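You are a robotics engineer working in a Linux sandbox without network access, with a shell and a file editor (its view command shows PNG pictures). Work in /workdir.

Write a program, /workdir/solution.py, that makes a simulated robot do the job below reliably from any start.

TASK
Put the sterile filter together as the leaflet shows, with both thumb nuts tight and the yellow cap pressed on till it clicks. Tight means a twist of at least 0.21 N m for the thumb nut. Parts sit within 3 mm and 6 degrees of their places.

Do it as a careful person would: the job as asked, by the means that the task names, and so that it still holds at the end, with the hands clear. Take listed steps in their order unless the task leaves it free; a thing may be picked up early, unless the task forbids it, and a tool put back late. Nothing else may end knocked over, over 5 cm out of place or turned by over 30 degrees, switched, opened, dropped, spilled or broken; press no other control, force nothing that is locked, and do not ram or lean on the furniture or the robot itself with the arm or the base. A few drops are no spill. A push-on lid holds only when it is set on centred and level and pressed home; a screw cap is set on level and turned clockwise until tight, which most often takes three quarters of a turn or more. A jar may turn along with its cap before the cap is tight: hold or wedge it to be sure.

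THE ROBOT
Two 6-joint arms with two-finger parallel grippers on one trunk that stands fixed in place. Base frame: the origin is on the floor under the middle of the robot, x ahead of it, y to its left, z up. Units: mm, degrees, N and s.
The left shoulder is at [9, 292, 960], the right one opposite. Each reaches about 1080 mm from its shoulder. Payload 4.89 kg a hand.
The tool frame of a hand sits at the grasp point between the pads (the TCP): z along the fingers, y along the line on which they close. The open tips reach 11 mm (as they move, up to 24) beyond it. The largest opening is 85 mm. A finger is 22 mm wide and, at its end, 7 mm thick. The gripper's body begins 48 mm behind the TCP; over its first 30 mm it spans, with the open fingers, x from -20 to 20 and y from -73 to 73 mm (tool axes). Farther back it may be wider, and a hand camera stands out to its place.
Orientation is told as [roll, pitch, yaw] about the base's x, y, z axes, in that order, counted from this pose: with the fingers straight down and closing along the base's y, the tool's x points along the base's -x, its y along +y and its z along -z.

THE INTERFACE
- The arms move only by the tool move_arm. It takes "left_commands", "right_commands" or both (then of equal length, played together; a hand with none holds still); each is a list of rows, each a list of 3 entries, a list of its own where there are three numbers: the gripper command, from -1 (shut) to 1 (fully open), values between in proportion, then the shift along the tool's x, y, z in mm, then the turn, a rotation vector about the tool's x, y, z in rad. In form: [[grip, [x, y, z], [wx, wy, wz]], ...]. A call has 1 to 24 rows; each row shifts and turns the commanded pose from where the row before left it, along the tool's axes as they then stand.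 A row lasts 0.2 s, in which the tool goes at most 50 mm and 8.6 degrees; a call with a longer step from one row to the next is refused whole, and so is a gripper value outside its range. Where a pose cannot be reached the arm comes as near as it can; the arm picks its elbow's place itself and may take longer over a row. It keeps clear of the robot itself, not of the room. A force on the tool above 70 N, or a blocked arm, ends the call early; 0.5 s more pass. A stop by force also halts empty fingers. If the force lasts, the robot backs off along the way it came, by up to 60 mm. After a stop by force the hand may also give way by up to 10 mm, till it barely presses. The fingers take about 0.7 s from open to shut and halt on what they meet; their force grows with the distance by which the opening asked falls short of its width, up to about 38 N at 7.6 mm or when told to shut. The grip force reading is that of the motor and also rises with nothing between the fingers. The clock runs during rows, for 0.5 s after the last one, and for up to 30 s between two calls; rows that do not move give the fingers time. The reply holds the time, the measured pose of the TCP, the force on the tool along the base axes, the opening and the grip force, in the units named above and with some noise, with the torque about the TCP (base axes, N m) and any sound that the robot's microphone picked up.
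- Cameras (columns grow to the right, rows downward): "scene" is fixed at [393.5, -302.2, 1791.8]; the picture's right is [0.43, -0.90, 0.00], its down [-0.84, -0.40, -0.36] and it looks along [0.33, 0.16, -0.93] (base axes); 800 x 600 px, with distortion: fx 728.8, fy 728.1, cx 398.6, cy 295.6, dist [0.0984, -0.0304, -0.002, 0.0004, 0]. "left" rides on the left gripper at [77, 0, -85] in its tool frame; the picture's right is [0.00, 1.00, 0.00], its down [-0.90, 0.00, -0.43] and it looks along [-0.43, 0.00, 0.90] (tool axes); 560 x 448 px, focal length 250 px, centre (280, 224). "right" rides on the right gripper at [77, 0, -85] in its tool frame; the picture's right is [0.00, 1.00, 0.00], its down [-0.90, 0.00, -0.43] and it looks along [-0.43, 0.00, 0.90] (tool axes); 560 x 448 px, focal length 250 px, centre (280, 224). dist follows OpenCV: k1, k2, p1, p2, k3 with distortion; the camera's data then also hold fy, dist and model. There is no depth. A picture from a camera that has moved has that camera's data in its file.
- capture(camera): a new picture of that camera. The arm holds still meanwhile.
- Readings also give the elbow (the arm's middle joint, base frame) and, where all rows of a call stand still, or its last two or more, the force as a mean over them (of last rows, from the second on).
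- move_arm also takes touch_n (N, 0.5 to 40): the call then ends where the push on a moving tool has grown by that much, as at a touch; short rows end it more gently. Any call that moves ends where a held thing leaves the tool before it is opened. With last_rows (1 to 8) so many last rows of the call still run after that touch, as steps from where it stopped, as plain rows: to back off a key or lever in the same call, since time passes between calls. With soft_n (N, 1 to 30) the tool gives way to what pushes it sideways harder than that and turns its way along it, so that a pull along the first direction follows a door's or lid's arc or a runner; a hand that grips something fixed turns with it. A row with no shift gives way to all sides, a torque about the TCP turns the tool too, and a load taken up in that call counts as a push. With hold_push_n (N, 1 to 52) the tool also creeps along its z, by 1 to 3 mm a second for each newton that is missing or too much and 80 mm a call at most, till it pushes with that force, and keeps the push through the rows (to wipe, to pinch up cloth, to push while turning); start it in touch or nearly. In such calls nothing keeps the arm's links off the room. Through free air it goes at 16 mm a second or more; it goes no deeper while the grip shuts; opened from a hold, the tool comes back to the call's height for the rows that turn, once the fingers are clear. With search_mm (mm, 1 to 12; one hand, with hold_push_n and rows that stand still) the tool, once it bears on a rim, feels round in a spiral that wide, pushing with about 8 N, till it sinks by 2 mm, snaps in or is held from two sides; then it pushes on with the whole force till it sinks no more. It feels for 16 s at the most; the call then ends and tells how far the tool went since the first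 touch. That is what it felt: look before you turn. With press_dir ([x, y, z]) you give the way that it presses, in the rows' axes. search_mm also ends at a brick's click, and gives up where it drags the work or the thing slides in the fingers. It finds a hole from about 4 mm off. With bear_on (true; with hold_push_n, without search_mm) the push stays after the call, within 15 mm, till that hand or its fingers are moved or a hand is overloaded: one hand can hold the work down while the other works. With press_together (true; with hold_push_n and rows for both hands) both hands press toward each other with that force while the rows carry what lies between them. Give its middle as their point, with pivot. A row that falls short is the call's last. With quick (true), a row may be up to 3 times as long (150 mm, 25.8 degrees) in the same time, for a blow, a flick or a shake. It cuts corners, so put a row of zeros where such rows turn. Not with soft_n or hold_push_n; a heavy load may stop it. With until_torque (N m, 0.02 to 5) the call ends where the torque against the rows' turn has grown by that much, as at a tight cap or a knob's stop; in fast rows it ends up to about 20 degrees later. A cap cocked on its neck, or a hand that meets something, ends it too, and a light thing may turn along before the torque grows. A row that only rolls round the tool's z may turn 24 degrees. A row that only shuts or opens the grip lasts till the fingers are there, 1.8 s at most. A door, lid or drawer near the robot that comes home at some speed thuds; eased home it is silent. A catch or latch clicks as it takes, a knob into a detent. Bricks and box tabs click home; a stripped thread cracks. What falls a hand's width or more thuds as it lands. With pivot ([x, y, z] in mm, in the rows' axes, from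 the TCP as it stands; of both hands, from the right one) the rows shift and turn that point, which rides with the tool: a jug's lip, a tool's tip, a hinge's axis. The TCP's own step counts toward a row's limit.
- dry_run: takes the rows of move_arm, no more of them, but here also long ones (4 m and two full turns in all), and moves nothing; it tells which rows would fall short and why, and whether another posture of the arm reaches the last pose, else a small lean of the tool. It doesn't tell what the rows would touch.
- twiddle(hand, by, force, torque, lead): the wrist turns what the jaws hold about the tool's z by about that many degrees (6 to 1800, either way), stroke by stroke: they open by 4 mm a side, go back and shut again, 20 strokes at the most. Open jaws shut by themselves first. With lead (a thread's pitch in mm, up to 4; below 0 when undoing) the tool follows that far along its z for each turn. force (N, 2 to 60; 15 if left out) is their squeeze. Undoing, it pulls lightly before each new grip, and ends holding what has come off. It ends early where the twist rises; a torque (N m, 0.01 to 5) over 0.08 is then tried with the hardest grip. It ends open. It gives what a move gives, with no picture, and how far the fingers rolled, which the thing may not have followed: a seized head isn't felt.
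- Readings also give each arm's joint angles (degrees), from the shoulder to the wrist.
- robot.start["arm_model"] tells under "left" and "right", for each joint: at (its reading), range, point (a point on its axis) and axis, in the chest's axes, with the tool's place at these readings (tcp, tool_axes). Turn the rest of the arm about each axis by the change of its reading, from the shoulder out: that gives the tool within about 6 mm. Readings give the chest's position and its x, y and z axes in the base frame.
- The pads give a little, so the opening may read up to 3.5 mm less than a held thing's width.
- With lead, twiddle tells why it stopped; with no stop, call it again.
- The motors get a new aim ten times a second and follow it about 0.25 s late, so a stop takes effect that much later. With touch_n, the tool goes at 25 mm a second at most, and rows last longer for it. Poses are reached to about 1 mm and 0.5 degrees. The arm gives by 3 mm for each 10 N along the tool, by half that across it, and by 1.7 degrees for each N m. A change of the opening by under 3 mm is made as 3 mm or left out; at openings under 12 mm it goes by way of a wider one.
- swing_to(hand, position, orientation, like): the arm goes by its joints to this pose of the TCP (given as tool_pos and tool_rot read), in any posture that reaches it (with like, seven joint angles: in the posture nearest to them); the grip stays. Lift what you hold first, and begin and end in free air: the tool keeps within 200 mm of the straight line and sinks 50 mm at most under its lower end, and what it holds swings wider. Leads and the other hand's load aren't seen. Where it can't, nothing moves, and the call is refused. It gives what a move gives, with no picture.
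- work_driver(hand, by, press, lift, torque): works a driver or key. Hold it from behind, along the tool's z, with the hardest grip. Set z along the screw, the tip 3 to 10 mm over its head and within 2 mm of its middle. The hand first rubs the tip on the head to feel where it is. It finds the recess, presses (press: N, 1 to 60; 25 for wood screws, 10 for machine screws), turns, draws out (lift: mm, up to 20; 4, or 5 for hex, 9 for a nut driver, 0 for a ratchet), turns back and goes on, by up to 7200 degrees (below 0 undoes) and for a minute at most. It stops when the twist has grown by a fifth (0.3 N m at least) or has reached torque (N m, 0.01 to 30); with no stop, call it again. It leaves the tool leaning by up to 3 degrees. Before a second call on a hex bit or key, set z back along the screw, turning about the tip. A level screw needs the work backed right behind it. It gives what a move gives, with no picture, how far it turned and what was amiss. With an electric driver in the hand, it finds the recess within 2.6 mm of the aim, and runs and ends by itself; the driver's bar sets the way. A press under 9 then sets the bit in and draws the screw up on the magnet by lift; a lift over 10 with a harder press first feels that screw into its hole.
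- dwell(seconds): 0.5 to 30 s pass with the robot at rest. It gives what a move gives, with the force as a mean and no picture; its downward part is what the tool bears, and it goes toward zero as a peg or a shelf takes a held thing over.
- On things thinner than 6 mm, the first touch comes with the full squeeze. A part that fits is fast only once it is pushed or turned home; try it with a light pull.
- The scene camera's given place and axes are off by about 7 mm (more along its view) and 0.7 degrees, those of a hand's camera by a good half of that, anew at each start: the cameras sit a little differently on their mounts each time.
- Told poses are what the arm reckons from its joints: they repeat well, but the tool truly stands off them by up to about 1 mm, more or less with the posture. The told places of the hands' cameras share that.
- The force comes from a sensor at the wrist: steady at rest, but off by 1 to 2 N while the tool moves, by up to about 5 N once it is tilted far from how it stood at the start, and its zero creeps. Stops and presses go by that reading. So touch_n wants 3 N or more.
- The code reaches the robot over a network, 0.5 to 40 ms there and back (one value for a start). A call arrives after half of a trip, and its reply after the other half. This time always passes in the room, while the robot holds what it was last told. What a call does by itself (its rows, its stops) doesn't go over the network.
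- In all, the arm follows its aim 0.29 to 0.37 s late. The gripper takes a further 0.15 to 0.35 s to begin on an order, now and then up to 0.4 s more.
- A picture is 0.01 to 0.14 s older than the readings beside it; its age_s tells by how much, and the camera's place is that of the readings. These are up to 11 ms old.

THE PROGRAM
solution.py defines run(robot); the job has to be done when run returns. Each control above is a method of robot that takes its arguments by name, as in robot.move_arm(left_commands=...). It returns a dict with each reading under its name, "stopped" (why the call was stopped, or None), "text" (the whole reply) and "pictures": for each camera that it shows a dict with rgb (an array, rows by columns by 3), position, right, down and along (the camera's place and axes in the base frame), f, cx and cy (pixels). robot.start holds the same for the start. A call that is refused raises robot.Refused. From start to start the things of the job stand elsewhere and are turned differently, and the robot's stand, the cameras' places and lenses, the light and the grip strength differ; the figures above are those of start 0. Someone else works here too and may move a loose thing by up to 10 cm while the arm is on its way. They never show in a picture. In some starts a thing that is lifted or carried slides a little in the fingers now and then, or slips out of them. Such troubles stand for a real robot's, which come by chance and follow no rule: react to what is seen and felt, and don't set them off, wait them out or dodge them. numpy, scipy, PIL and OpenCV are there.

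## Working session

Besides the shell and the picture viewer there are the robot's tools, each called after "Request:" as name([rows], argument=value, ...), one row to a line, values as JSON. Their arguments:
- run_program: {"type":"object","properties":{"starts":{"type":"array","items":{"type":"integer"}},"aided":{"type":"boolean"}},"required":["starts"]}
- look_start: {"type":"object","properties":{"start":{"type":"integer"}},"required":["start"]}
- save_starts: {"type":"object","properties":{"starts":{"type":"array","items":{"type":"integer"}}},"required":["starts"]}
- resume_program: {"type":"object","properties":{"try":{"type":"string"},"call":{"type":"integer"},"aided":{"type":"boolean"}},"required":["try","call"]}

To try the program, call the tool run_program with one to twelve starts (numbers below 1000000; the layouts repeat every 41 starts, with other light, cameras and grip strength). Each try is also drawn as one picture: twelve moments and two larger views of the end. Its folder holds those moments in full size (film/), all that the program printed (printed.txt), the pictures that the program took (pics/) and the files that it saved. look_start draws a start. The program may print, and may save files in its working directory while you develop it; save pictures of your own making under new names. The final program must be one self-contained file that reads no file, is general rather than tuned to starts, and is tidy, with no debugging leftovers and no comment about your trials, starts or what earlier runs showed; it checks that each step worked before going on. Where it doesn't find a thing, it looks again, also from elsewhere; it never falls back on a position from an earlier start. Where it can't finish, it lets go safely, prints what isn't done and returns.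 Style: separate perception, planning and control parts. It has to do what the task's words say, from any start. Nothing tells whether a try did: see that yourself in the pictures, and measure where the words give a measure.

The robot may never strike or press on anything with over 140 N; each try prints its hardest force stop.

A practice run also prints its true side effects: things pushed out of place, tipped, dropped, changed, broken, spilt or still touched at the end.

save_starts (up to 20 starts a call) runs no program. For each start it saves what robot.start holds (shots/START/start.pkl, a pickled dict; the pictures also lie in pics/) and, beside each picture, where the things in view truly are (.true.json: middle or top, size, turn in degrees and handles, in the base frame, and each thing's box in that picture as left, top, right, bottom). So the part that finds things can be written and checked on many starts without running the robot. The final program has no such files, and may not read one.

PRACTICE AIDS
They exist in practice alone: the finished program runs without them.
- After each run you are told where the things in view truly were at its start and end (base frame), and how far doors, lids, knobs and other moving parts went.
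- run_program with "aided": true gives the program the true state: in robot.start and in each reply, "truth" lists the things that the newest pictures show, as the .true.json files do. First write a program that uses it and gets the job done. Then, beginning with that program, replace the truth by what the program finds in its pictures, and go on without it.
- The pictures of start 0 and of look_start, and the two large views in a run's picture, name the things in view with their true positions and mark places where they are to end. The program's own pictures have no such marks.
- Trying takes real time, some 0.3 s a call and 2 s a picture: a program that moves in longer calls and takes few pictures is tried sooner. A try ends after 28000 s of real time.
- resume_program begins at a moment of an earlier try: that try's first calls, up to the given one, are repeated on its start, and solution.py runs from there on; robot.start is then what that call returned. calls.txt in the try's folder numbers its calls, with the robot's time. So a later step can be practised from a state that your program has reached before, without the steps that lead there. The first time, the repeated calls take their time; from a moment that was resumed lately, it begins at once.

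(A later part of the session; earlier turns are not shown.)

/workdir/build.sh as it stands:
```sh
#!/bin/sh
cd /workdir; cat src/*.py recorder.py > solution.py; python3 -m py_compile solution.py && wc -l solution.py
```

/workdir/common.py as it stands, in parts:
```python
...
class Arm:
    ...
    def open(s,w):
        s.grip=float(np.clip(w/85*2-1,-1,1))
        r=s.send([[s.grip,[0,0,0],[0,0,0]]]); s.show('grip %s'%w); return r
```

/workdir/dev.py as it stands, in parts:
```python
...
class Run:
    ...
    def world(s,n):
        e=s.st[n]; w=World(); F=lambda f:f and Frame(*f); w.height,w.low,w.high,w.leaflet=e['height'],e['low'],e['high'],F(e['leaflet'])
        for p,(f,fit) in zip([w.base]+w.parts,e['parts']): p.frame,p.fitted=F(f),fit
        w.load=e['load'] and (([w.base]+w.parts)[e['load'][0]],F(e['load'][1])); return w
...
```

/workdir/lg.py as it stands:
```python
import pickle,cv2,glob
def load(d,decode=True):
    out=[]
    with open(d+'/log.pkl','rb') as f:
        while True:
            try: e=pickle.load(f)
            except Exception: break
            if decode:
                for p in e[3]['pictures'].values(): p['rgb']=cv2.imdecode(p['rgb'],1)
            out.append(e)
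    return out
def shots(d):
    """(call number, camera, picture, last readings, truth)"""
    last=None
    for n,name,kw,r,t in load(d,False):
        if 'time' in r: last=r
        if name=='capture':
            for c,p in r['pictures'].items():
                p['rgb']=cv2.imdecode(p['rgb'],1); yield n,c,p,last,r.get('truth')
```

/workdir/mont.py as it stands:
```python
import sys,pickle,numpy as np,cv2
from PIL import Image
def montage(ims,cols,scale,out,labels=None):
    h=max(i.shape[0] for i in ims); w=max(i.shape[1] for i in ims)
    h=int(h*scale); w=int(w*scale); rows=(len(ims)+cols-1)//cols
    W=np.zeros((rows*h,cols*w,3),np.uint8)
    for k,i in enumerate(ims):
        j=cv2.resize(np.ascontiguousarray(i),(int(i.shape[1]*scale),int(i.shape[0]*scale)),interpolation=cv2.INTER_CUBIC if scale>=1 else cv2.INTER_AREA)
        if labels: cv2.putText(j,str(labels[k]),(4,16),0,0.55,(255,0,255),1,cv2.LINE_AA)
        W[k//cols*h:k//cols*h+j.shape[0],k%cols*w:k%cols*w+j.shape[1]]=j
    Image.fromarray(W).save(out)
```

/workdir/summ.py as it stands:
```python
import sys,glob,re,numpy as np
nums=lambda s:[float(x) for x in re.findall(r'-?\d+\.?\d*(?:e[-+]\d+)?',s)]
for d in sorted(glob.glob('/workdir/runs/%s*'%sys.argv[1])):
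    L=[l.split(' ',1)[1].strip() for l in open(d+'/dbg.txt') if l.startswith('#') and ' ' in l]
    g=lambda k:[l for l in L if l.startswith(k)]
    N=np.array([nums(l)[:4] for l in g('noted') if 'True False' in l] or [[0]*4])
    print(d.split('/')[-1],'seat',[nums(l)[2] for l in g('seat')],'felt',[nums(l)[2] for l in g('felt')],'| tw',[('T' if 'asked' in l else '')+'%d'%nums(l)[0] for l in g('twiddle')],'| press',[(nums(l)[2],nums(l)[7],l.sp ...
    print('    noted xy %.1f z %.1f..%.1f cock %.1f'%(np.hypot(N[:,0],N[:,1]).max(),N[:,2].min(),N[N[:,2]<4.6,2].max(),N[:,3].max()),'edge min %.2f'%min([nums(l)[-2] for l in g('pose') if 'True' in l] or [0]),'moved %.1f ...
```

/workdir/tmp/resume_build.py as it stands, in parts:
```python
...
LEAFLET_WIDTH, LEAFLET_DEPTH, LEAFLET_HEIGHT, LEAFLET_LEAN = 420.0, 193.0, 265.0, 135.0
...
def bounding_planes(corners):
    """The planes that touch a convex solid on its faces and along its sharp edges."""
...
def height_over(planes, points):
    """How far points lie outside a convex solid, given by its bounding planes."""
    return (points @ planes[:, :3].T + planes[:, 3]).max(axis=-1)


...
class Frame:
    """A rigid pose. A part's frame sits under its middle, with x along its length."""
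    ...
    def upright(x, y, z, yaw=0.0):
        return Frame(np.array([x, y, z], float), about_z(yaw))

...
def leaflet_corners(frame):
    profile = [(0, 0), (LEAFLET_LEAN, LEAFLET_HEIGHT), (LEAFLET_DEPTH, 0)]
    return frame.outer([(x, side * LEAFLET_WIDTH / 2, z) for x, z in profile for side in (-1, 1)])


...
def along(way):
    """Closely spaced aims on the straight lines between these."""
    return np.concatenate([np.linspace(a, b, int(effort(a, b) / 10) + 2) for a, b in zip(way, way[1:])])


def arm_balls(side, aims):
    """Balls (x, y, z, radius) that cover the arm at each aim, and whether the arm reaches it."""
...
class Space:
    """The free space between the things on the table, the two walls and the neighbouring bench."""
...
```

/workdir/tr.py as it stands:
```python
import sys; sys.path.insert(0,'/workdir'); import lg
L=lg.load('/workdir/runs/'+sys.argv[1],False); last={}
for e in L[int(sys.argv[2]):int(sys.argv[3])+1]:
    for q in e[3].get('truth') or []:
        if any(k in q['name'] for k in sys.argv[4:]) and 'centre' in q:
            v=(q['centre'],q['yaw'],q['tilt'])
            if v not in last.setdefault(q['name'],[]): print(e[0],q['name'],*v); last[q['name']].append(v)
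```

Request:
run_program(starts=[30,31,32,33,34,35,36,37,38,39,40], aided=false)

```text
start 30: the program ran to its end; ended at 1051 s after 381 calls; force stops 0; side effects: none; picture: runs/040_start30/film.png
truly, at the start (base frame, mm): filter base middle [812.0, -217.0, 813.0], turned -90.0 degrees; porous support disc middle [831.0, 73.0, 747.0], turned -81.0 degrees; membrane ring middle [743.0, 28.0, 747.0], turned -113.0 degrees; filter barrel middle [847.0, -58.0, 767.0], turned 177.0 degrees; stepped seal middle [832.0, -414.0, 747.0], turned -172.0 degrees; head plate middle [679.0, -141.0, 754.0], turned 63.0 degrees; thumb nut middle [935.0, -466.0, 748.0], turned 67.0 degrees; thumb nut middle [653.0, -274.0, 748.0], turned -110.0 degrees; inlet cap middle [675.0, -342.0, 749.0], turned -141.0 degrees; track shoe middle [495.0, 301.0, 768.0], turned -95.0 degrees
truly, at the end (base frame, mm): filter base middle [809.0, -216.0, 813.0], turned -88.0 degrees; porous support disc middle [808.0, -216.0, 787.0], turned -149.0 degrees; membrane ring middle [808.0, -216.0, 795.0], turned 135.0 degrees; filter barrel middle [809.0, -216.0, 824.0], turned 129.0 degrees; stepped seal middle [808.0, -216.0, 855.0], turned -160.0 degrees; head plate middle [808.0, -217.0, 877.0], turned 92.0 degrees; thumb nut middle [805.0, -157.0, 881.0], turned 103.0 degrees; thumb nut middle [810.0, -276.0, 881.0], turned -110.0 degrees; inlet cap middle [808.0, -217.0, 888.0], turned -162.0 degrees; track shoe middle [495.0, 301.0, 768.0], turned -95.0 degrees; track shoe middle [494.0, 379.0, 768.0], turned -86.0 degrees; pump leaflet middle [719.0, 510.0, 873.0], turned -90.0 degrees
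Trying again: stopped in row 9 (right hand): the held thing left the tool; the commanded pose is now the measured one
The filter is assembled.

start 31: the program ran to its end; ended at 893 s after 304 calls; force stops 0; side effects: none; picture: runs/040_start31/film.png
truly, at the start (base frame, mm): filter base middle [843.0, -271.0, 813.0], turned 84.0 degrees; porous support disc middle [742.0, 102.0, 747.0], turned 17.0 degrees; membrane ring middle [876.0, 36.0, 747.0], turned -21.0 degrees; filter barrel middle [742.0, -48.0, 767.0], turned -136.0 degrees; stepped seal middle [965.0, -528.0, 747.0], turned 49.0 degrees; head plate middle [720.0, -184.0, 754.0], turned 82.0 degrees; thumb nut middle [715.0, -319.0, 748.0], turned 97.0 degrees; thumb nut middle [876.0, -467.0, 748.0], turned 156.0 degrees; inlet cap middle [793.0, -409.0, 749.0], turned 5.0 degrees; track shoe middle [545.0, 301.0, 768.0], turned -95.0 degrees; retaining cap middle [440.0, 295.0, 747.0], turned 90.0 degrees
truly, at the end (base frame, mm): filter base middle [843.0, -271.0, 813.0], turned 84.0 degrees; porous support disc middle [845.0, -271.0, 787.0], turned 81.0 degrees; membrane ring middle [845.0, -271.0, 795.0], turned -66.0 degrees; filter barrel middle [844.0, -271.0, 824.0], turned 178.0 degrees; stepped seal middle [844.0, -272.0, 855.0], turned -166.0 degrees; head plate middle [845.0, -271.0, 877.0], turned -96.0 degrees; thumb nut middle [850.0, -212.0, 881.0], turned 76.0 degrees; thumb nut middle [838.0, -331.0, 881.0], turned 134.0 degrees; inlet cap middle [845.0, -271.0, 888.0], turned 19.0 degrees; track shoe middle [545.0, 301.0, 768.0], turned -95.0 degrees; track shoe middle [544.0, 379.0, 768.0], turned -86.0 degrees; pump leaflet middle [769.0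, 510.0, 873.0], turned -90.0 degrees
The filter is assembled.

start 32: the program ran to its end; ended at 947 s after 326 calls; force stops 0; side effects: none; picture: runs/040_start32/film.png
truly, at the start (base frame, mm): filter base middle [807.0, -177.0, 813.0], turned -81.0 degrees; porous support disc middle [697.0, 95.0, 747.0], turned 151.0 degrees; membrane ring middle [738.0, -27.0, 747.0], turned -110.0 degrees; filter barrel middle [821.0, 9.0, 767.0], turned 95.0 degrees; stepped seal middle [884.0, -515.0, 747.0], turned -143.0 degrees; head plate middle [684.0, -265.0, 754.0], turned -93.0 degrees; thumb nut middle [767.0, -373.0, 748.0], turned -76.0 degrees; thumb nut middle [778.0, -486.0, 748.0], turned 89.0 degrees; inlet cap middle [828.0, -438.0, 749.0], turned 129.0 degrees; track shoe middle [495.0, 301.0, 768.0], turned -95.0 degrees; retaining cap middle [390.0, 295.0, 747.0], turned 90.0 degrees; track shoe middle [494.0, 379.0, 768.0], turned -86.0 degrees
truly, at the end (base frame, mm): filter base middle [806.0, -177.0, 813.0], turned -81.0 degrees; porous support disc middle [805.0, -177.0, 787.0], turned 120.0 degrees; membrane ring middle [805.0, -177.0, 795.0], turned -61.0 degrees; filter barrel middle [804.0, -176.0, 824.0], turned -11.0 degrees; stepped seal middle [805.0, -177.0, 855.0], turned -125.0 degrees; head plate middle [805.0, -177.0, 877.0], turned -82.0 degrees; thumb nut middle [814.0, -236.0, 881.0], turned -122.0 degrees; thumb nut middle [796.0, -118.0, 881.0], turned 52.0 degrees; inlet cap middle [805.0, -177.0, 888.0], turned 98.0 degrees; pump leaflet middle [719.0, 510.0, 873.0], turned -90.0 degrees
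The filter is assembled.

start 33: the program ran to its end; ended at 883 s after 300 calls; force stops 0; side effects: none; picture: runs/040_start33/film.png
truly, at the start (base frame, mm): filter base middle [808.0, -234.0, 813.0], turned -85.0 degrees; porous support disc middle [806.0, -51.0, 747.0], turned -98.0 degrees; membrane ring middle [698.0, -82.0, 747.0], turned -32.0 degrees; filter barrel middle [823.0, 64.0, 767.0], turned -49.0 degrees; stepped seal middle [772.0, -415.0, 747.0], turned 144.0 degrees; head plate middle [672.0, -239.0, 754.0], turned -81.0 degrees; thumb nut middle [928.0, -483.0, 748.0], turned 144.0 degrees; thumb nut middle [769.0, -525.0, 748.0], turned 1.0 degrees; inlet cap middle [665.0, -365.0, 749.0], turned -86.0 degrees; door middle [50.0, -672.0, 999.0], turned to 0.0 degrees (shut 0.0, open 100.0); track shoe middle [495.0, 301.0, 768.0], turned -95.0 degrees
truly, at the end (base frame, mm): filter base middle [807.0, -234.0, 813.0], turned -85.0 degrees; porous support disc middle [806.0, -233.0, 787.0], turned -53.0 degrees; membrane ring middle [806.0, -233.0, 795.0], turned 13.0 degrees; filter barrel middle [805.0, -234.0, 824.0], turned -84.0 degrees; stepped seal middle [806.0, -234.0, 855.0], turned 129.0 degrees; head plate middle [806.0, -234.0, 877.0], turned -85.0 degrees; thumb nut middle [811.0, -294.0, 881.0], turned 100.0 degrees; thumb nut middle [801.0, -174.0, 881.0], turned -28.0 degrees; inlet cap middle [807.0, -234.0, 889.0], turned -101.0 degrees; pump leaflet middle [719.0, 510.0, 873.0], turned -90.0 degrees
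truly, parts that move: door turns from 0 (shut) to 100 (open) degrees: 0 at the start, 0 to 0 on the way, 0 at the end
The filter is assembled.

start 34: the program ran to its end; ended at 922 s after 331 calls; force stops 0; side effects: none; picture: runs/040_start34/film.png
truly, at the start (base frame, mm): filter base middle [865.0, -113.0, 813.0], turned -83.0 degrees; porous support disc middle [863.0, 60.0, 747.0], turned 151.0 degrees; membrane ring middle [876.0, 168.0, 747.0], turned 21.0 degrees; filter barrel middle [728.0, 152.0, 767.0], turned 44.0 degrees; stepped seal middle [712.0, -186.0, 747.0], turned 73.0 degrees; head plate middle [733.0, -33.0, 754.0], turned -109.0 degrees; thumb nut middle [721.0, -255.0, 748.0], turned -95.0 degrees; thumb nut middle [815.0, -465.0, 748.0], turned -168.0 degrees; inlet cap middle [778.0, -350.0, 749.0], turned 49.0 degrees; track shoe middle [545.0, 351.0, 768.0], turned -95.0 degrees; retaining cap middle [440.0, 345.0, 747.0], turned 90.0 degrees; track shoe middle [544.0, 429.0, 768.0], turned -86.0 degrees; star nut middle [460.0, 415.0, 748.0], turned 90.0 degrees; star nut middle [388.0, 415.0, 748.0], turned 90.0 degrees
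truly, at the end (base frame, mm): filter base middle [865.0, -113.0, 813.0], turned -82.0 degrees; porous support disc middle [863.0, -113.0, 787.0], turned 84.0 degrees; membrane ring middle [864.0, -113.0, 795.0], turned 74.0 degrees; filter barrel middle [863.0, -112.0, 824.0], turned 2.0 degrees; stepped seal middle [863.0, -113.0, 855.0], turned 91.0 degrees; head plate middle [863.0, -113.0, 877.0], turned -82.0 degrees; thumb nut middle [871.0, -172.0, 881.0], turned -144.0 degrees; thumb nut middle [855.0, -53.0, 881.0], turned 143.0 degrees; inlet cap middle [863.0, -113.0, 888.0], turned 37.0 degrees; track shoe middle [545.0, 351.0, 768.0], turned -95.0 degrees; track shoe middle [544.0, 429.0, 768.0], turned -86.0 degrees
The filter is assembled.

start 35: the program ran to its end; ended at 1117 s after 417 calls; force stops 0; side effects: none; picture: runs/040_start35/film.png
truly, at the start (base frame, mm): filter base middle [837.0, -177.0, 813.0], turned -116.0 degrees; porous support disc middle [704.0, -102.0, 747.0], turned 88.0 degrees; membrane ring middle [816.0, -19.0, 747.0], turned -145.0 degrees; filter barrel middle [770.0, 154.0, 767.0], turned -53.0 degrees; stepped seal middle [827.0, -455.0, 747.0], turned -115.0 degrees; head plate middle [738.0, -401.0, 754.0], turned -98.0 degrees; thumb nut middle [904.0, -504.0, 748.0], turned -27.0 degrees; thumb nut middle [870.0, -378.0, 748.0], turned -21.0 degrees; inlet cap middle [977.0, -438.0, 749.0], turned 63.0 degrees; track shoe middle [546.0, 351.0, 768.0], turned -95.0 degrees; door middle [100.0, -622.0, 999.0], turned to 0.0 degrees (shut 0.0, open 100.0); retaining cap middle [440.0, 345.0, 747.0], turned 90.0 degrees
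truly, at the end (base frame, mm): filter base middle [837.0, -177.0, 813.0], turned -116.0 degrees; porous support disc middle [836.0, -176.0, 787.0], turned 132.0 degrees; membrane ring middle [835.0, -176.0, 795.0], turned -42.0 degrees; filter barrel middle [835.0, -176.0, 824.0], turned 59.0 degrees; stepped seal middle [835.0, -177.0, 855.0], turned -95.0 degrees; head plate middle [836.0, -177.0, 877.0], turned -116.0 degrees; thumb nut middle [862.0, -123.0, 881.0], turned 76.0 degrees; thumb nut middle [809.0, -230.0, 881.0], turned -52.0 degrees; inlet cap middle [836.0, -177.0, 888.0], turned 113.0 degrees; track shoe middle [546.0, 351.0, 768.0], turned -95.0 degrees
truly, parts that move: door turns from 0 (shut) to 100 (open) degrees: 0 at the start, 0 to 0 on the way, 0 at the end
Trying again: the barrel has slid in the fingers
Trying again: the thumb nut could not be gripped
The filter is assembled.

start 36: the program ran to its end; ended at 993 s after 346 calls; force stops 0; side effects: none; picture: runs/040_start36/film.png
truly, at the start (base frame, mm): filter base middle [782.0, -156.0, 813.0], turned -79.0 degrees; porous support disc middle [844.0, 103.0, 747.0], turned -107.0 degrees; membrane ring middle [805.0, 15.0, 747.0], turned 159.0 degrees; filter barrel middle [709.0, 148.0, 767.0], turned 34.0 degrees; stepped seal middle [915.0, -466.0, 747.0], turned 154.0 degrees; head plate middle [718.0, -447.0, 754.0], turned -99.0 degrees; thumb nut middle [837.0, -303.0, 748.0], turned 35.0 degrees; thumb nut middle [819.0, -475.0, 748.0], turned 113.0 degrees; inlet cap middle [843.0, -391.0, 749.0], turned -148.0 degrees; track shoe middle [495.0, 351.0, 768.0], turned -95.0 degrees; track shoe middle [494.0, 429.0, 768.0],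 turned -86.0 degrees
truly, at the end (base frame, mm): filter base middle [782.0, -156.0, 813.0], turned -80.0 degrees; porous support disc middle [781.0, -156.0, 787.0], turned -26.0 degrees; membrane ring middle [781.0, -156.0, 795.0], turned 129.0 degrees; filter barrel middle [781.0, -156.0, 824.0], turned -16.0 degrees; stepped seal middle [781.0, -156.0, 855.0], turned 176.0 degrees; head plate middle [781.0, -156.0, 877.0], turned -79.0 degrees; thumb nut middle [792.0, -216.0, 881.0], turned -22.0 degrees; thumb nut middle [770.0, -98.0, 881.0], turned 77.0 degrees; inlet cap middle [781.0, -156.0, 889.0], turned 83.0 degrees; track shoe middle [495.0, 351.0, 768.0], turned -95.0 degrees; track shoe middle [494.0, 429.0, 768.0], turned -86.0 degrees; pump drive middle [465.0, 560.0, 811.0], turned -90.0 degrees; pump leaflet middle [718.0, 560.0, 873.0], turned -90.0 degrees
The filter is assembled.

start 37: the program ran to its end; ended at 1228 s after 488 calls; force stops 0; side effects: none; picture: runs/040_start37/film.png
truly, at the start (base frame, mm): filter base middle [752.0, -129.0, 813.0], turned 86.0 degrees; porous support disc middle [810.0, 11.0, 747.0], turned -180.0 degrees; membrane ring middle [738.0, 135.0, 747.0], turned 150.0 degrees; filter barrel middle [860.0, 132.0, 767.0], turned -50.0 degrees; stepped seal middle [792.0, -489.0, 747.0], turned 103.0 degrees; head plate middle [647.0, -106.0, 754.0], turned 91.0 degrees; thumb nut middle [654.0, -257.0, 748.0], turned -174.0 degrees; thumb nut middle [747.0, -356.0, 748.0], turned -38.0 degrees; inlet cap middle [661.0, -450.0, 749.0], turned -101.0 degrees; track shoe middle [496.0, 351.0, 768.0], turned -95.0 degrees; retaining cap middle [390.0, 345.0, 747.0], turned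 90.0 degrees
truly, at the end (base frame, mm): filter base middle [752.0, -129.0, 813.0], turned 87.0 degrees; porous support disc middle [753.0, -128.0, 787.0], turned -133.0 degrees; membrane ring middle [753.0, -128.0, 795.0], turned -128.0 degrees; filter barrel middle [752.0, -129.0, 824.0], turned -113.0 degrees; stepped seal middle [752.0, -129.0, 855.0], turned 34.0 degrees; head plate middle [753.0, -128.0, 877.0], turned 86.0 degrees; thumb nut middle [757.0, -69.0, 881.0], turned -99.0 degrees; thumb nut middle [750.0, -189.0, 881.0], turned -55.0 degrees; inlet cap middle [753.0, -128.0, 888.0], turned -174.0 degrees; track shoe middle [496.0, 351.0, 768.0], turned -95.0 degrees; track shoe middle [495.0, 429.0, 768.0], turned -86.0 degrees; retaining cap middle [390.0, 345.0, 747.0], turned 90.0 degrees; pump leaflet middle [719.0, 560.0, 873.0], turned -90.0 degrees
Trying again: stopped in row 8 (right hand): the held thing left the tool; the commanded pose is now the measured one
Trying again: stopped in row 4 (right hand): the held thing left the tool; the commanded pose is now the measured one
Trying again: stopped in row 5 (right hand): the held thing left the tool; the commanded pose is now the measured one
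The filter is assembled.

start 38: the program ran to its end; ended at 1043 s after 373 calls; force stops 0; side effects: none; picture: runs/040_start38/film.png
truly, at the start (base frame, mm): filter base middle [908.0, -162.0, 813.0], turned -82.0 degrees; porous support disc middle [878.0, -5.0, 747.0], turned -137.0 degrees; membrane ring middle [762.0, -94.0, 747.0], turned 63.0 degrees; filter barrel middle [795.0, 111.0, 767.0], turned -139.0 degrees; stepped seal middle [954.0, -466.0, 747.0], turned 80.0 degrees; head plate middle [879.0, -356.0, 754.0], turned -2.0 degrees; thumb nut middle [879.0, -426.0, 748.0], turned -129.0 degrees; thumb nut middle [769.0, -417.0, 748.0], turned 97.0 degrees; inlet cap middle [883.0, -482.0, 749.0], turned 174.0 degrees; track shoe middle [595.0, 351.0, 768.0], turned -95.0 degrees; door middle [150.0, -622.0, 999.0], turned to 0.0 degrees (shut 0.0, open 100.0); retaining cap middle [490.0, 345.0, 747.0], turned 90.0 degrees
truly, at the end (base frame, mm): filter base middle [884.0, -165.0, 813.0], turned -81.0 degrees; porous support disc middle [883.0, -166.0, 787.0], turned 165.0 degrees; membrane ring middle [884.0, -167.0, 795.0], turned 8.0 degrees; filter barrel middle [884.0, -166.0, 824.0], turned -179.0 degrees; stepped seal middle [883.0, -166.0, 855.0], turned 78.0 degrees; head plate middle [884.0, -166.0, 877.0], turned 99.0 degrees; thumb nut middle [893.0, -225.0, 881.0], turned -172.0 degrees; thumb nut middle [873.0, -107.0, 881.0], turned 50.0 degrees; inlet cap middle [884.0, -166.0, 889.0], turned 174.0 degrees
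truly, parts that move: door turns from 0 (shut) to 100 (open) degrees: 0 at the start, 0 to 0 on the way, 0 at the end
The filter is assembled.

start 39: the program ran to its end; ended at 897 s after 312 calls; force stops 0; side effects: none; picture: runs/040_start39/film.png
truly, at the start (base frame, mm): filter base middle [809.0, -185.0, 813.0], turned -88.0 degrees; porous support disc middle [799.0, 74.0, 747.0], turned -114.0 degrees; membrane ring middle [704.0, 72.0, 747.0], turned -94.0 degrees; filter barrel middle [898.0, 150.0, 767.0], turned -156.0 degrees; stepped seal middle [773.0, -403.0, 747.0], turned -99.0 degrees; head plate middle [663.0, -116.0, 754.0], turned -85.0 degrees; thumb nut middle [832.0, -18.0, 748.0], turned 82.0 degrees; thumb nut middle [644.0, -374.0, 748.0], turned -154.0 degrees; inlet cap middle [706.0, -387.0, 749.0], turned 7.0 degrees; track shoe middle [496.0, 351.0, 768.0], turned -95.0 degrees; retaining cap middle [390.0, 345.0, 747.0], turned 90.0 degrees; track shoe middle [495.0, 429.0, 768.0], turned -86.0 degrees
truly, at the end (base frame, mm): filter base middle [809.0, -185.0, 813.0], turned -88.0 degrees; membrane ring middle [808.0, -185.0, 795.0], turned -162.0 degrees; filter barrel middle [808.0, -185.0, 824.0], turned 165.0 degrees; stepped seal middle [807.0, -185.0, 855.0], turned -107.0 degrees; head plate middle [808.0, -184.0, 877.0], turned -88.0 degrees; thumb nut middle [806.0, -125.0, 881.0], turned 49.0 degrees; thumb nut middle [810.0, -245.0, 881.0], turned -169.0 degrees; inlet cap middle [808.0, -184.0, 889.0], turned 9.0 degrees; pump leaflet middle [718.0, 564.0, 873.0], turned -90.0 degrees
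The filter is assembled.

start 40: the program ran to its end; ended at 1104 s after 396 calls; force stops 0; side effects: none; picture: runs/040_start40/film.png
truly, at the start (base frame, mm): filter base middle [812.0, -162.0, 813.0], turned 64.0 degrees; porous support disc middle [859.0, -6.0, 747.0], turned 13.0 degrees; membrane ring middle [840.0, 115.0, 747.0], turned 155.0 degrees; filter barrel middle [736.0, 14.0, 767.0], turned 105.0 degrees; stepped seal middle [974.0, -493.0, 747.0], turned -164.0 degrees; head plate middle [850.0, -365.0, 754.0], turned 71.0 degrees; thumb nut middle [728.0, -405.0, 748.0], turned 45.0 degrees; thumb nut middle [764.0, -495.0, 748.0], turned 117.0 degrees; inlet cap middle [702.0, -103.0, 749.0], turned -101.0 degrees; track shoe middle [545.0, 351.0, 768.0], turned -95.0 degrees; retaining cap middle [440.0, 345.0, 747.0], turned 90.0 degrees; track shoe middle [544.0, 429.0, 768.0], turned -86.0 degrees; star nut middle [460.0, 415.0, 748.0], turned 90.0 degrees; door middle [100.0, -622.0, 999.0], turned to 0.0 degrees (shut 0.0, open 100.0)
truly, at the end (base frame, mm): filter base middle [814.0, -170.0, 813.0], turned 59.0 degrees; porous support disc middle [816.0, -170.0, 787.0], turned 52.0 degrees; membrane ring middle [816.0, -170.0, 795.0], turned -161.0 degrees; filter barrel middle [816.0, -170.0, 824.0], turned 144.0 degrees; stepped seal middle [815.0, -170.0, 855.0], turned -136.0 degrees; head plate middle [815.0, -170.0, 877.0], turned 59.0 degrees; thumb nut middle [784.0, -222.0, 881.0], turned -15.0 degrees; thumb nut middle [847.0, -119.0, 881.0], turned -161.0 degrees; inlet cap middle [815.0, -170.0, 888.0], turned -2.0 degrees
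truly, parts that move: door turns from 0 (shut) to 100 (open) degrees: 0 at the start, 0 to 0 on the way, 0 at the end
Trying again: the thumb nut could not be gripped
The filter is assembled.
```

```bash
cd /workdir; cmp solution.py bak/final_1930.py && echo same; ls runs/040_start39; head -c 1500 runs/040_start39/calls.txt; python3 - <<'P'
import cv2,numpy as np
ims=[cv2.imread(f'runs/040_start{s}/film.png')[600:,:] for s in range(30,41)]
ims=[np.hstack([i[:,130:500],i[:,780:1150]]) for i in ims]; ims.append(ims[0]*0)
cv2.imwrite('tmp/ends.png',cv2.resize(np.vstack([np.hstack(ims[r*3:r*3+3]) for r in range(4)]),None,fx=.85,fy=.85,interpolation=cv2.INTER_AREA))
P
```

```text
same
calls.txt
film
film.png
pics
printed.txt
solution.py
1 1.5 s move_arm
2 3.2 s move_arm
3 3.2 s capture
4 4.9 s move_arm
5 7.2 s move_arm
6 7.2 s capture
7 10.2 s move_arm
8 10.2 s capture
9 13.5 s move_arm
10 15.6 s move_arm
11 15.6 s capture
12 17.9 s move_arm
13 17.9 s capture
14 27.1 s move_arm
15 27.1 s capture
16 29.6 s move_arm
17 29.6 s capture
18 31.8 s move_arm
19 31.8 s capture
20 34.9 s move_arm
21 34.9 s capture
22 37.0 s move_arm
23 37.0 s capture
24 39.1 s move_arm
25 39.2 s capture
26 42.3 s move_arm
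27 42.3 s capture
28 44.4 s move_arm
29 44.4 s capture
30 47.0 s move_arm
31 47.0 s capture
32 55.8 s move_arm
33 55.8 s capture
34 61.4 s move_arm
35 62.5 s move_arm
36 64.4 s move_arm
37 64.4 s capture
38 85.9 s move_arm
39 88.0 s move_arm
40 90.9 s move_arm
41 90.9 s capture
42 94.1 s move_arm
43 96.2 s move_arm
44 96.3 s capture
45 98.0 s move_arm
46 100.6 s move_arm
47 102.5 s move_arm
48 105.6 s move_arm
49 105.6 s capture
50 107.6 s move_arm
51 109.6 s move_arm
52 109.7 s capture
53 111.5 s move_arm
54 112.9 s move_arm
55 114.4 s move_arm
56 115.9 s move_arm
57 117.3 s move_arm
58 121.4 s move_arm
59 122.7 s move_arm
60 125.4 s move_arm
61 126.9 s move_arm
62 126.9 s capture
63 128.9 s move_arm
64 128.9 s capture
65 130.9 s move_arm
66 134.2 s move_arm
67 136.6 s move_arm
68 136.7 s capture
69 139.9 s move_arm
70 141.4 s move_arm
71 143.5 s move_arm
72 143.5 s capture
73 145.4 s move_arm
74 148.5 s move_arm
75 151.6 s move_arm
76 151.6 s capture
77 153.7 s move_arm
78 155.8 s move_arm
79 155.8 s capture
80 157
```

View /workdir/tmp/ends.png

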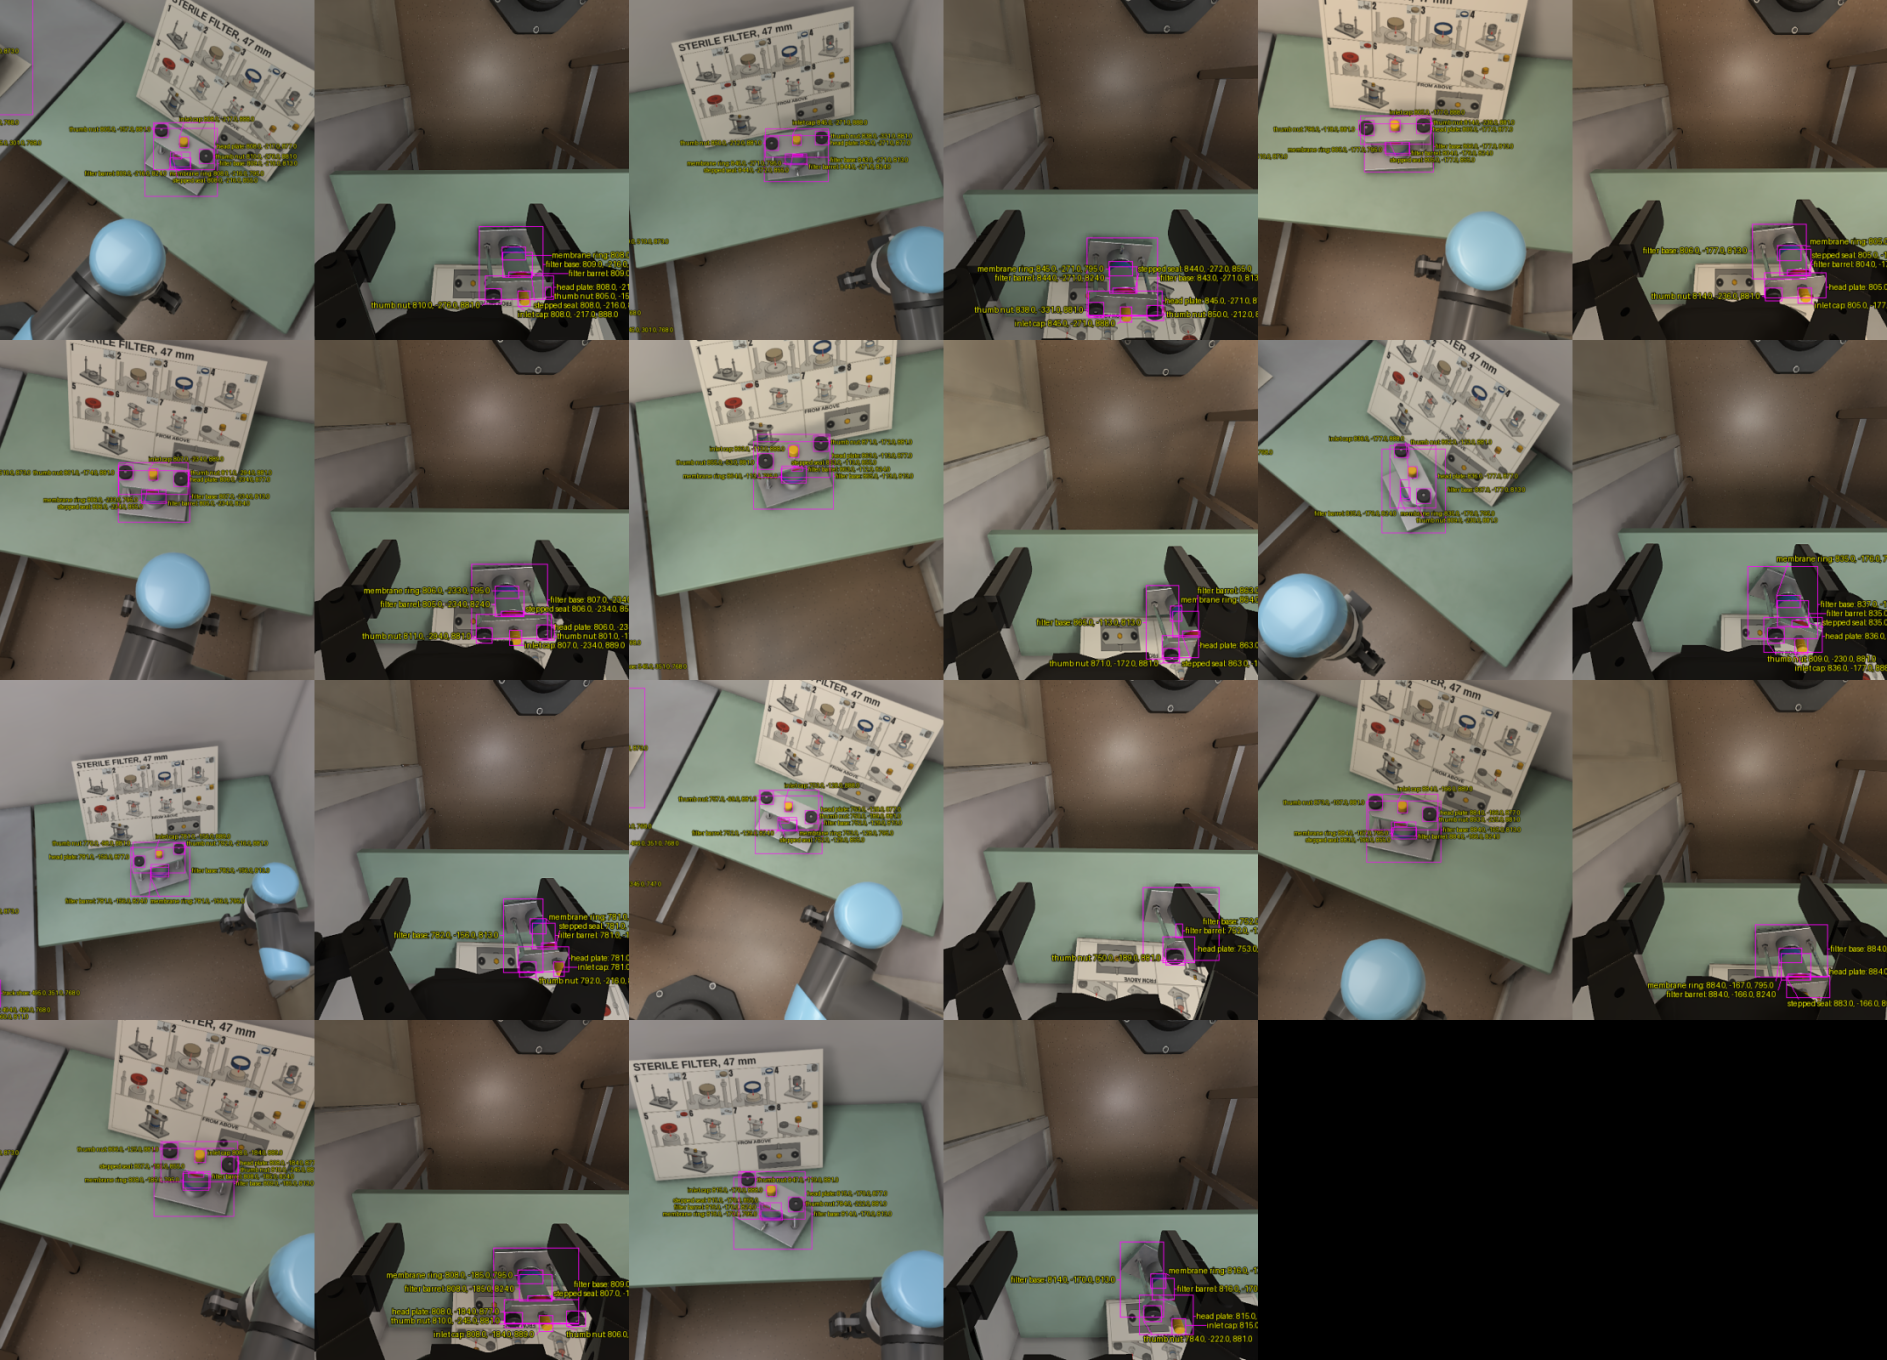

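```bash
cd /workdir; ./build.sh
```

```text
2042 solution.py
```

Request:
resume_program(try="040_start39", call=1, aided=true)

```text
start 39: the program ran to its end; ended at 920 s after 323 calls; force stops 0; side effects: none; picture: runs/041_start39/film.png
truly, at the start (base frame, mm): filter base middle [809.0, -185.0, 813.0], turned -88.0 degrees; porous support disc middle [799.0, 74.0, 747.0], turned -114.0 degrees; membrane ring middle [704.0, 72.0, 747.0], turned -94.0 degrees; filter barrel middle [898.0, 150.0, 767.0], turned -156.0 degrees; stepped seal middle [773.0, -403.0, 747.0], turned -99.0 degrees; head plate middle [663.0, -116.0, 754.0], turned -85.0 degrees; thumb nut middle [832.0, -18.0, 748.0], turned 82.0 degrees; thumb nut middle [644.0, -374.0, 748.0], turned -154.0 degrees; inlet cap middle [706.0, -387.0, 749.0], turned 7.0 degrees; track shoe middle [496.0, 351.0, 768.0], turned -95.0 degrees; retaining cap middle [390.0, 345.0, 747.0], turned 90.0 degrees; track shoe middle [495.0, 429.0, 768.0], turned -86.0 degrees
truly, at the end (base frame, mm): filter base middle [809.0, -185.0, 813.0], turned -88.0 degrees; membrane ring middle [808.0, -184.0, 795.0], turned -22.0 degrees; filter barrel middle [807.0, -184.0, 824.0], turned 157.0 degrees; stepped seal middle [807.0, -184.0, 855.0], turned -107.0 degrees; head plate middle [807.0, -184.0, 877.0], turned -88.0 degrees; thumb nut middle [810.0, -245.0, 881.0], turned 136.0 degrees; thumb nut middle [805.0, -125.0, 881.0], turned 162.0 degrees; inlet cap middle [807.0, -184.0, 888.0], turned 10.0 degrees; pump leaflet middle [719.0, 564.0, 873.0], turned -90.0 degrees
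#322 The filter is assembled.
```

Request:
resume_program(try="040_start40", call=1, aided=true)

```text
start 40: the program ran to its end; ended at 1079 s after 389 calls; force stops 0; side effects: none; picture: runs/042_start40/film.png
truly, at the start (base frame, mm): filter base middle [812.0, -162.0, 813.0], turned 64.0 degrees; porous support disc middle [859.0, -6.0, 747.0], turned 13.0 degrees; membrane ring middle [840.0, 115.0, 747.0], turned 155.0 degrees; filter barrel middle [736.0, 14.0, 767.0], turned 105.0 degrees; stepped seal middle [974.0, -493.0, 747.0], turned -164.0 degrees; head plate middle [850.0, -365.0, 754.0], turned 71.0 degrees; thumb nut middle [728.0, -405.0, 748.0], turned 45.0 degrees; thumb nut middle [764.0, -495.0, 748.0], turned 117.0 degrees; inlet cap middle [702.0, -103.0, 749.0], turned -101.0 degrees; track shoe middle [545.0, 351.0, 768.0], turned -95.0 degrees; retaining cap middle [440.0, 345.0, 747.0], turned 90.0 degrees; track shoe middle [544.0, 429.0, 768.0], turned -86.0 degrees; star nut middle [460.0, 415.0, 748.0], turned 90.0 degrees; door middle [100.0, -622.0, 999.0], turned to 0.0 degrees (shut 0.0, open 100.0)
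truly, at the end (base frame, mm): filter base middle [811.0, -162.0, 813.0], turned 63.0 degrees; porous support disc middle [813.0, -162.0, 787.0], turned 56.0 degrees; membrane ring middle [812.0, -162.0, 795.0], turned -157.0 degrees; filter barrel middle [813.0, -162.0, 824.0], turned 149.0 degrees; stepped seal middle [813.0, -163.0, 855.0], turned -132.0 degrees; head plate middle [813.0, -163.0, 877.0], turned 64.0 degrees; thumb nut middle [786.0, -216.0, 881.0], turned 5.0 degrees; thumb nut middle [840.0, -109.0, 881.0], turned -158.0 degrees; inlet cap middle [813.0, -163.0, 888.0], turned 12.0 degrees
truly, parts that move: door turns from 0 (shut) to 100 (open) degrees: 0 at the start, 0 to 0 on the way, 0 at the end
#202 Trying again: the thumb nut could not be gripped
#388 The filter is assembled.
```

```bash
cd /workdir; cp bak/final_1930.py solution.py; ls runs | tail -3
```

```text
040_start40
041_start39
042_start40
```

```bash
cd /workdir; python3 tr.py 041_start39 0 330 leaflet | head -20; echo; python3 tr.py 042_start40 0 400 base | head -30; python3 summ.py 041; python3 summ.py 042; python3 - <<'P'
import lg,numpy as np
L=lg.load('/workdir/runs/041_start39',False)
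for l in L:
    r=l[3]
    if 'left_commands' in l[2]: print(l[0],r['left_tool_pos'],r['left_tool_rot'],r['left_force'],r['left_elbow'],r['stopped'],[ (q['name'],q.get('centre')) for q in r.get('truth') or [] if 'pump leaf' in q['name']])
P
```

```text
7 filter leaflet [989.0, -160.0, 873.0] -90.0 0
9 pump leaflet [719.0, 560.0, 873.0] -90.0 0
107 pump leaflet [719.0, 564.0, 873.0] -90.0 0

0 filter base [812.0, -162.0, 813.0] 64.0 0
255 filter base [811.0, -162.0, 813.0] 63.0 0
041_start39 seat [0.4, 0.3, 0.0, -0.7, -0.2, 0.1, 0.0, -0.6] felt [] | tw ['900', '900', 'T377', '900', '900', 'T367', 'T33'] | press [(-1.58, 7.6, ' snap')]
    noted xy 0.8 z -0.9..2.2 cock 2.3 edge min 0.48 moved 0.6 s0.89 filter s1.00 d0.18 held s-1.00 takes 9 grips 9
042_start40 seat [0.2, 0.2, 0.2, -0.8, -0.3, 0.0, 0.2, -0.5] felt [] | tw ['900', '900', 'T380', '900', '900', 'T365', 'T0'] | press [(-2.32, 3.7, ' snap')]
    noted xy 1.3 z -1.0..2.4 cock 3.2 edge min 0.53 moved 1.5 s1.00 filter s1.00 d0.18 held s-0.78 takes 12 grips 12
1 [546.7, 99.9, 1079.9] [0.0, 0.0, 0.0] [-0.4, 0.1, 0.6] [132.0, 385.9, 1377.9] None []
2 [600.3, 99.9, 1079.6] [0.2, -14.9, -0.1] [-0.3, -0.2, 0.4] [133.0, 385.0, 1377.0] None []
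7 [730.6, 121.6, 1045.0] [-0.1, -8.2, 0.1] [0.0, -0.6, 0.3] [256.1, 364.1, 1333.1] None []
9 [450.1, 330.0, 1070.4] [-0.3, 0.1, -0.1] [0.1, -0.3, 0.1] [-49.0, 400.0, 1370.1] None [('pump leaflet', [719.0, 560.0, 873.0])]
92 [450.2, 329.9, 1070.4] [-0.3, 0.1, -0.1] [-0.5, -1.0, 0.6] [-47.9, 399.9, 1371.1] None [('pump leaflet', [719.0, 560.0, 873.0])]
93 [898.7, 149.7, 837.1] [0.1, 3.1, -40.2] [-0.5, -0.3, 0.3] [446.1, 348.1, 1121.9] None []
95 [899.7, 148.5, 779.9] [0.2, 3.0, -40.2] [-0.5, -0.7, 0.4] [452.9, 346.1, 1104.0] None []
96 [900.8, 148.9, 779.3] [-0.3, 3.3, -39.7] [-0.5, -0.5, 0.5] [455.1, 347.0, 1099.0] None []
97 [899.0, 149.4, 779.4] [0.2, 3.0, -40.2] [-0.6, -0.8, -0.2] [453.0, 347.1, 1104.9] None []
98 [900.7, 149.0, 779.6] [-0.3, 2.9, -39.8] [-0.1, -0.6, 0.2] [454.1, 347.0, 1102.1] None []
99 [900.2, 150.0, 779.9] [-0.3, 2.9, -39.8] [-0.3, -0.8, 0.1] [452.9, 348.2, 1103.9] None []
100 [899.2, 149.3, 779.8] [0.0, 3.3, -40.3] [-0.4, -0.6, 0.2] [454.0, 345.9, 1102.9] None []
101 [899.2, 149.3, 779.8] [0.1, 3.3, -40.3] [-0.9, -0.8, 0.1] [452.8, 346.0, 1102.8] None []
102 [900.0, 149.2, 797.5] [0.1, 2.8, -39.9] [-0.7, -0.5, -2.5] [450.8, 346.8, 1111.1] None []
103 [777.9, 44.3, 798.7] [-0.1, 2.9, -39.9] [-0.3, -0.7, -2.5] [390.9, 302.8, 1200.1] None []
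104 [778.6, 44.6, 779.8] [-0.1, 2.9, -39.9] [-0.1, -0.9, -1.6] [396.1, 301.0, 1192.1] stopped in row 16 (left hand): the force on the tool changed by as much as was asked; the commanded pose now lies on the row's line, as far along as the tool got []
105 [778.6, 44.6, 779.9] [-0.1, 2.9, -39.9] [-0.4, -0.9, 0.5] [396.1, 301.0, 1192.1] None []
106 [776.5, 43.6, 838.4] [0.2, 3.2, -39.9] [-0.6, -1.0, -0.1] [380.9, 304.9, 1213.0] None []
107 [450.7, 330.3, 1068.9] [0.0, 0.0, -0.5] [0.0, -0.9, 0.0] [-48.0, 400.1, 1371.0] None [('pump leaflet', [719.0, 564.0, 873.0])]
```

```bash
cd /workdir; export OMP_NUM_THREADS=1 OPENBLAS_NUM_THREADS=1; cat > tmp/t39.py <<'P'
exec(open('dev.py').read())
import os
r=Run('041_start39'); w=r.world(94); print(w.low,w.high,w.height,w.leaflet)
print([q for q in r.log[9][3]['truth'] if 'leaflet' in q['name']],[q for q in r.log[7][3]['truth'] if 'leaflet' in q['name']])
sp=Space(w,w.parts[2])
A=lambda L,n:np.r_[L[n][3]['left_tool_pos'],L[n][3]['left_tool_rot'][2],L[n][3]['left_tool_rot'][1]]
def gaps(faces,aims):
    b,_=arm_balls('left',aims); g=height_over(faces,b[...,:3])-b[...,3]; i=np.unravel_index(g.argmin(),g.shape); return round(g.min(),1),i[1],b[i].round(),aims[i[0]].round()
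ns=[92,93,95,101,102,103,104,106,107]
tl=lambda c:bounding_planes(leaflet_corners(Frame.upright(c[0]-LEAFLET_DEPTH/2,c[1],740)))
for a,b in zip(ns,ns[1:]):
    aims=along([A(r.log,a),A(r.log,b)]); print(a,b,'model',gaps(sp.faces[5],aims),'true',gaps(tl([719,560]),aims))
# all earlier aided runs: least true gap, and whether the leaflet moved
for d in sorted(glob.glob('runs/02[456]*')+glob.glob('runs/035*')):
    if not os.path.exists(d+'/log.pkl') or '173' in d: continue
    L=lg.load('/workdir/'+d,False); cs=[tuple(q['centre']) for l in L for q in l[3].get('truth') or [] if q['name']=='pump leaflet']
    if not cs: continue
    ns=[l[0] for l in L if 'left_commands' in l[2]]; aims=along([A(L,n) for n in ns]); print(d,gaps(tl(cs[0]),aims)[:2],sorted(set(cs)))
P
python3 tmp/t39.py
```

```text
[ 612. -580.] [1092.  240.] 739.2960179900996 Frame(origin=array([ 896. , -160. ,  739.3]), axes=array([[ 1., -0.,  0.],
       [ 0.,  1.,  0.],
       [ 0.,  0.,  1.]]))
[{'name': 'pump leaflet', 'centre': [719.0, 560.0, 873.0], 'size': [420.0, 193.0, 265.0], 'yaw': -90.0, 'tilt': 0, 'foot_top_z': [740.0, 1005.0]}] [{'name': 'filter leaflet', 'centre': [989.0, -160.0, 873.0], 'size': [420.0, 193.0, 265.0], 'yaw': -90.0, 'tilt': 0, 'foot_top_z': [740.0, 1005.0]}]
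92 93 model (np.float64(31.3), np.int64(12), array([ 783.,  291., 1088.,   50.]), array([899., 150., 837., -40.,   3.])) true (np.float64(34.3), np.int64(11), array([ 735.,  299., 1093.,   50.]), array([899., 150., 837., -40.,   3.]))
93 95 model (np.float64(18.9), np.int64(11), array([ 737.,  298., 1045.,   50.]), array([900., 148., 780., -40.,   3.])) true (np.float64(12.3), np.int64(11), array([ 737.,  298., 1045.,   50.]), array([900., 148., 780., -40.,   3.]))
95 101 model (np.float64(18.7), np.int64(11), array([ 738.,  298., 1045.,   50.]), array([899., 149., 780., -40.,   3.])) true (np.float64(12.0), np.int64(11), array([ 738.,  298., 1045.,   50.]), array([899., 149., 780., -40.,   3.]))
101 102 model (np.float64(18.7), np.int64(11), array([ 738.,  298., 1045.,   50.]), array([899., 149., 780., -40.,   3.])) true (np.float64(12.0), np.int64(11), array([ 738.,  298., 1045.,   50.]), array([899., 149., 780., -40.,   3.]))
102 103 model (np.float64(22.2), np.int64(12), array([ 784.,  291., 1052.,   50.]), array([900., 149., 798., -40.,   3.])) true (np.float64(16.7), np.int64(12), array([ 778.,  286., 1053.,   50.]), array([893., 143., 798., -40.,   3.]))
103 104 model (np.float64(109.3), np.int64(2), array([ 740.,  210., 1026.,   41.]), array([779.,  45., 780., -40.,   3.])) true (np.float64(99.3), np.int64(2), array([ 740.,  210., 1026.,   41.]), array([779.,  45., 780., -40.,   3.]))
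104 106 model (np.float64(109.3), np.int64(2), array([ 740.,  210., 1026.,   41.]), array([779.,  45., 780., -40.,   3.])) true (np.float64(99.3), np.int64(2), array([ 740.,  210., 1026.,   41.]), array([779.,  45., 780., -40.,   3.]))
106 107 model (np.float64(105.2), np.int64(2), array([ 732.,  214., 1090.,   41.]), array([770.,  49., 843., -39.,   3.])) true (np.float64(98.5), np.int64(2), array([ 732.,  214., 1090.,   41.]), array([770.,  49., 843., -39.,   3.]))
runs/024_start103 (np.float64(208.3), np.int64(2)) [(769.0, 510.0, 873.0)]
runs/024_start123 (np.float64(208.3), np.int64(2)) [(668.0, 560.0, 873.0)]
runs/024_start124 (np.float64(20.0), np.int64(2)) [(819.0, 560.0, 873.0)]
runs/024_start125 (np.float64(208.3), np.int64(2)) [(769.0, 510.0, 873.0)]
runs/024_start126 (np.float64(38.5), np.int64(2)) [(719.0, 560.0, 873.0)]
runs/024_start127 (np.float64(207.3), np.int64(12)) [(769.0, 460.0, 873.0)]
runs/024_start128 (np.float64(208.0), np.int64(2)) [(769.0, 560.0, 873.0)]
runs/024_start129 (np.float64(12.0), np.int64(12)) [(719.0, 510.0, 873.0), (719.0, 514.0, 873.0)]
runs/024_start130 (np.float64(24.7), np.int64(2)) [(768.0, 560.0, 873.0)]
runs/024_start131 (np.float64(19.7), np.int64(2)) [(768.0, 560.0, 873.0)]
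runs/024_start132 (np.float64(207.8), np.int64(12)) [(819.0, 460.0, 873.0)]
runs/024_start84 (np.float64(206.9), np.int64(2)) [(769.0, 510.0, 873.0)]
runs/025_start126 (np.float64(207.8), np.int64(2)) [(719.0, 560.0, 873.0)]
runs/025_start134 (np.float64(209.7), np.int64(12)) [(669.0, 510.0, 873.0)]
runs/025_start136 (np.float64(209.4), np.int64(2)) [(719.0, 510.0, 873.0)]
runs/025_start137 (np.float64(207.4), np.int64(2)) [(769.0, 510.0, 873.0)]
runs/025_start138 (np.float64(208.5), np.int64(2)) [(769.0, 460.0, 873.0)]
runs/025_start139 (np.float64(209.4), np.int64(2)) [(719.0, 510.0, 873.0)]
runs/025_start140 (np.float64(207.1), np.int64(2)) [(768.0, 560.0, 873.0)]
runs/025_start141 (np.float64(206.9), np.int64(12)) [(719.0, 460.0, 873.0)]
runs/025_start142 (np.float64(209.3), np.int64(12)) [(669.0, 510.0, 873.0)]
runs/025_start143 (np.float64(207.8), np.int64(2)) [(718.0, 560.0, 873.0)]
runs/026_start144 (np.float64(207.9), np.int64(2)) [(769.0, 510.0, 873.0)]
runs/026_start146 (np.float64(202.6), np.int64(12)) [(669.0, 460.0, 873.0)]
runs/026_start147 (np.float64(206.9), np.int64(2)) [(769.0, 560.0, 873.0)]
runs/026_start149 (np.float64(27.1), np.int64(2)) [(769.0, 510.0, 873.0)]
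runs/026_start150 (np.float64(208.5), np.int64(2)) [(669.0, 560.0, 873.0)]
runs/026_start151 (np.float64(206.9), np.int64(2)) [(769.0, 560.0, 873.0)]
runs/026_start152 (np.float64(208.8), np.int64(2)) [(669.0, 560.0, 873.0)]
runs/026_start164 (np.float64(207.9), np.int64(2)) [(668.0, 560.0, 873.0)]
runs/026_start165 (np.float64(20.1), np.int64(2)) [(818.0, 560.0, 873.0)]
runs/026_start167 (np.float64(208.5), np.int64(2)) [(719.0, 560.0, 873.0)]
runs/035_start166 (np.float64(208.8), np.int64(2)) [(769.0, 510.0, 873.0)]
runs/035_start169 (np.float64(206.4), np.int64(2)) [(768.0, 560.0, 873.0)]
runs/035_start171 (np.float64(21.7), np.int64(2)) [(768.0, 560.0, 873.0)]
runs/035_start172 (np.float64(17.0), np.int64(2)) [(769.0, 560.0, 873.0)]
runs/035_start178 (np.float64(208.1), np.int64(2)) [(769.0, 510.0, 873.0)]
runs/035_start179 (np.float64(206.1), np.int64(12)) [(769.0, 460.0, 873.0)]
```

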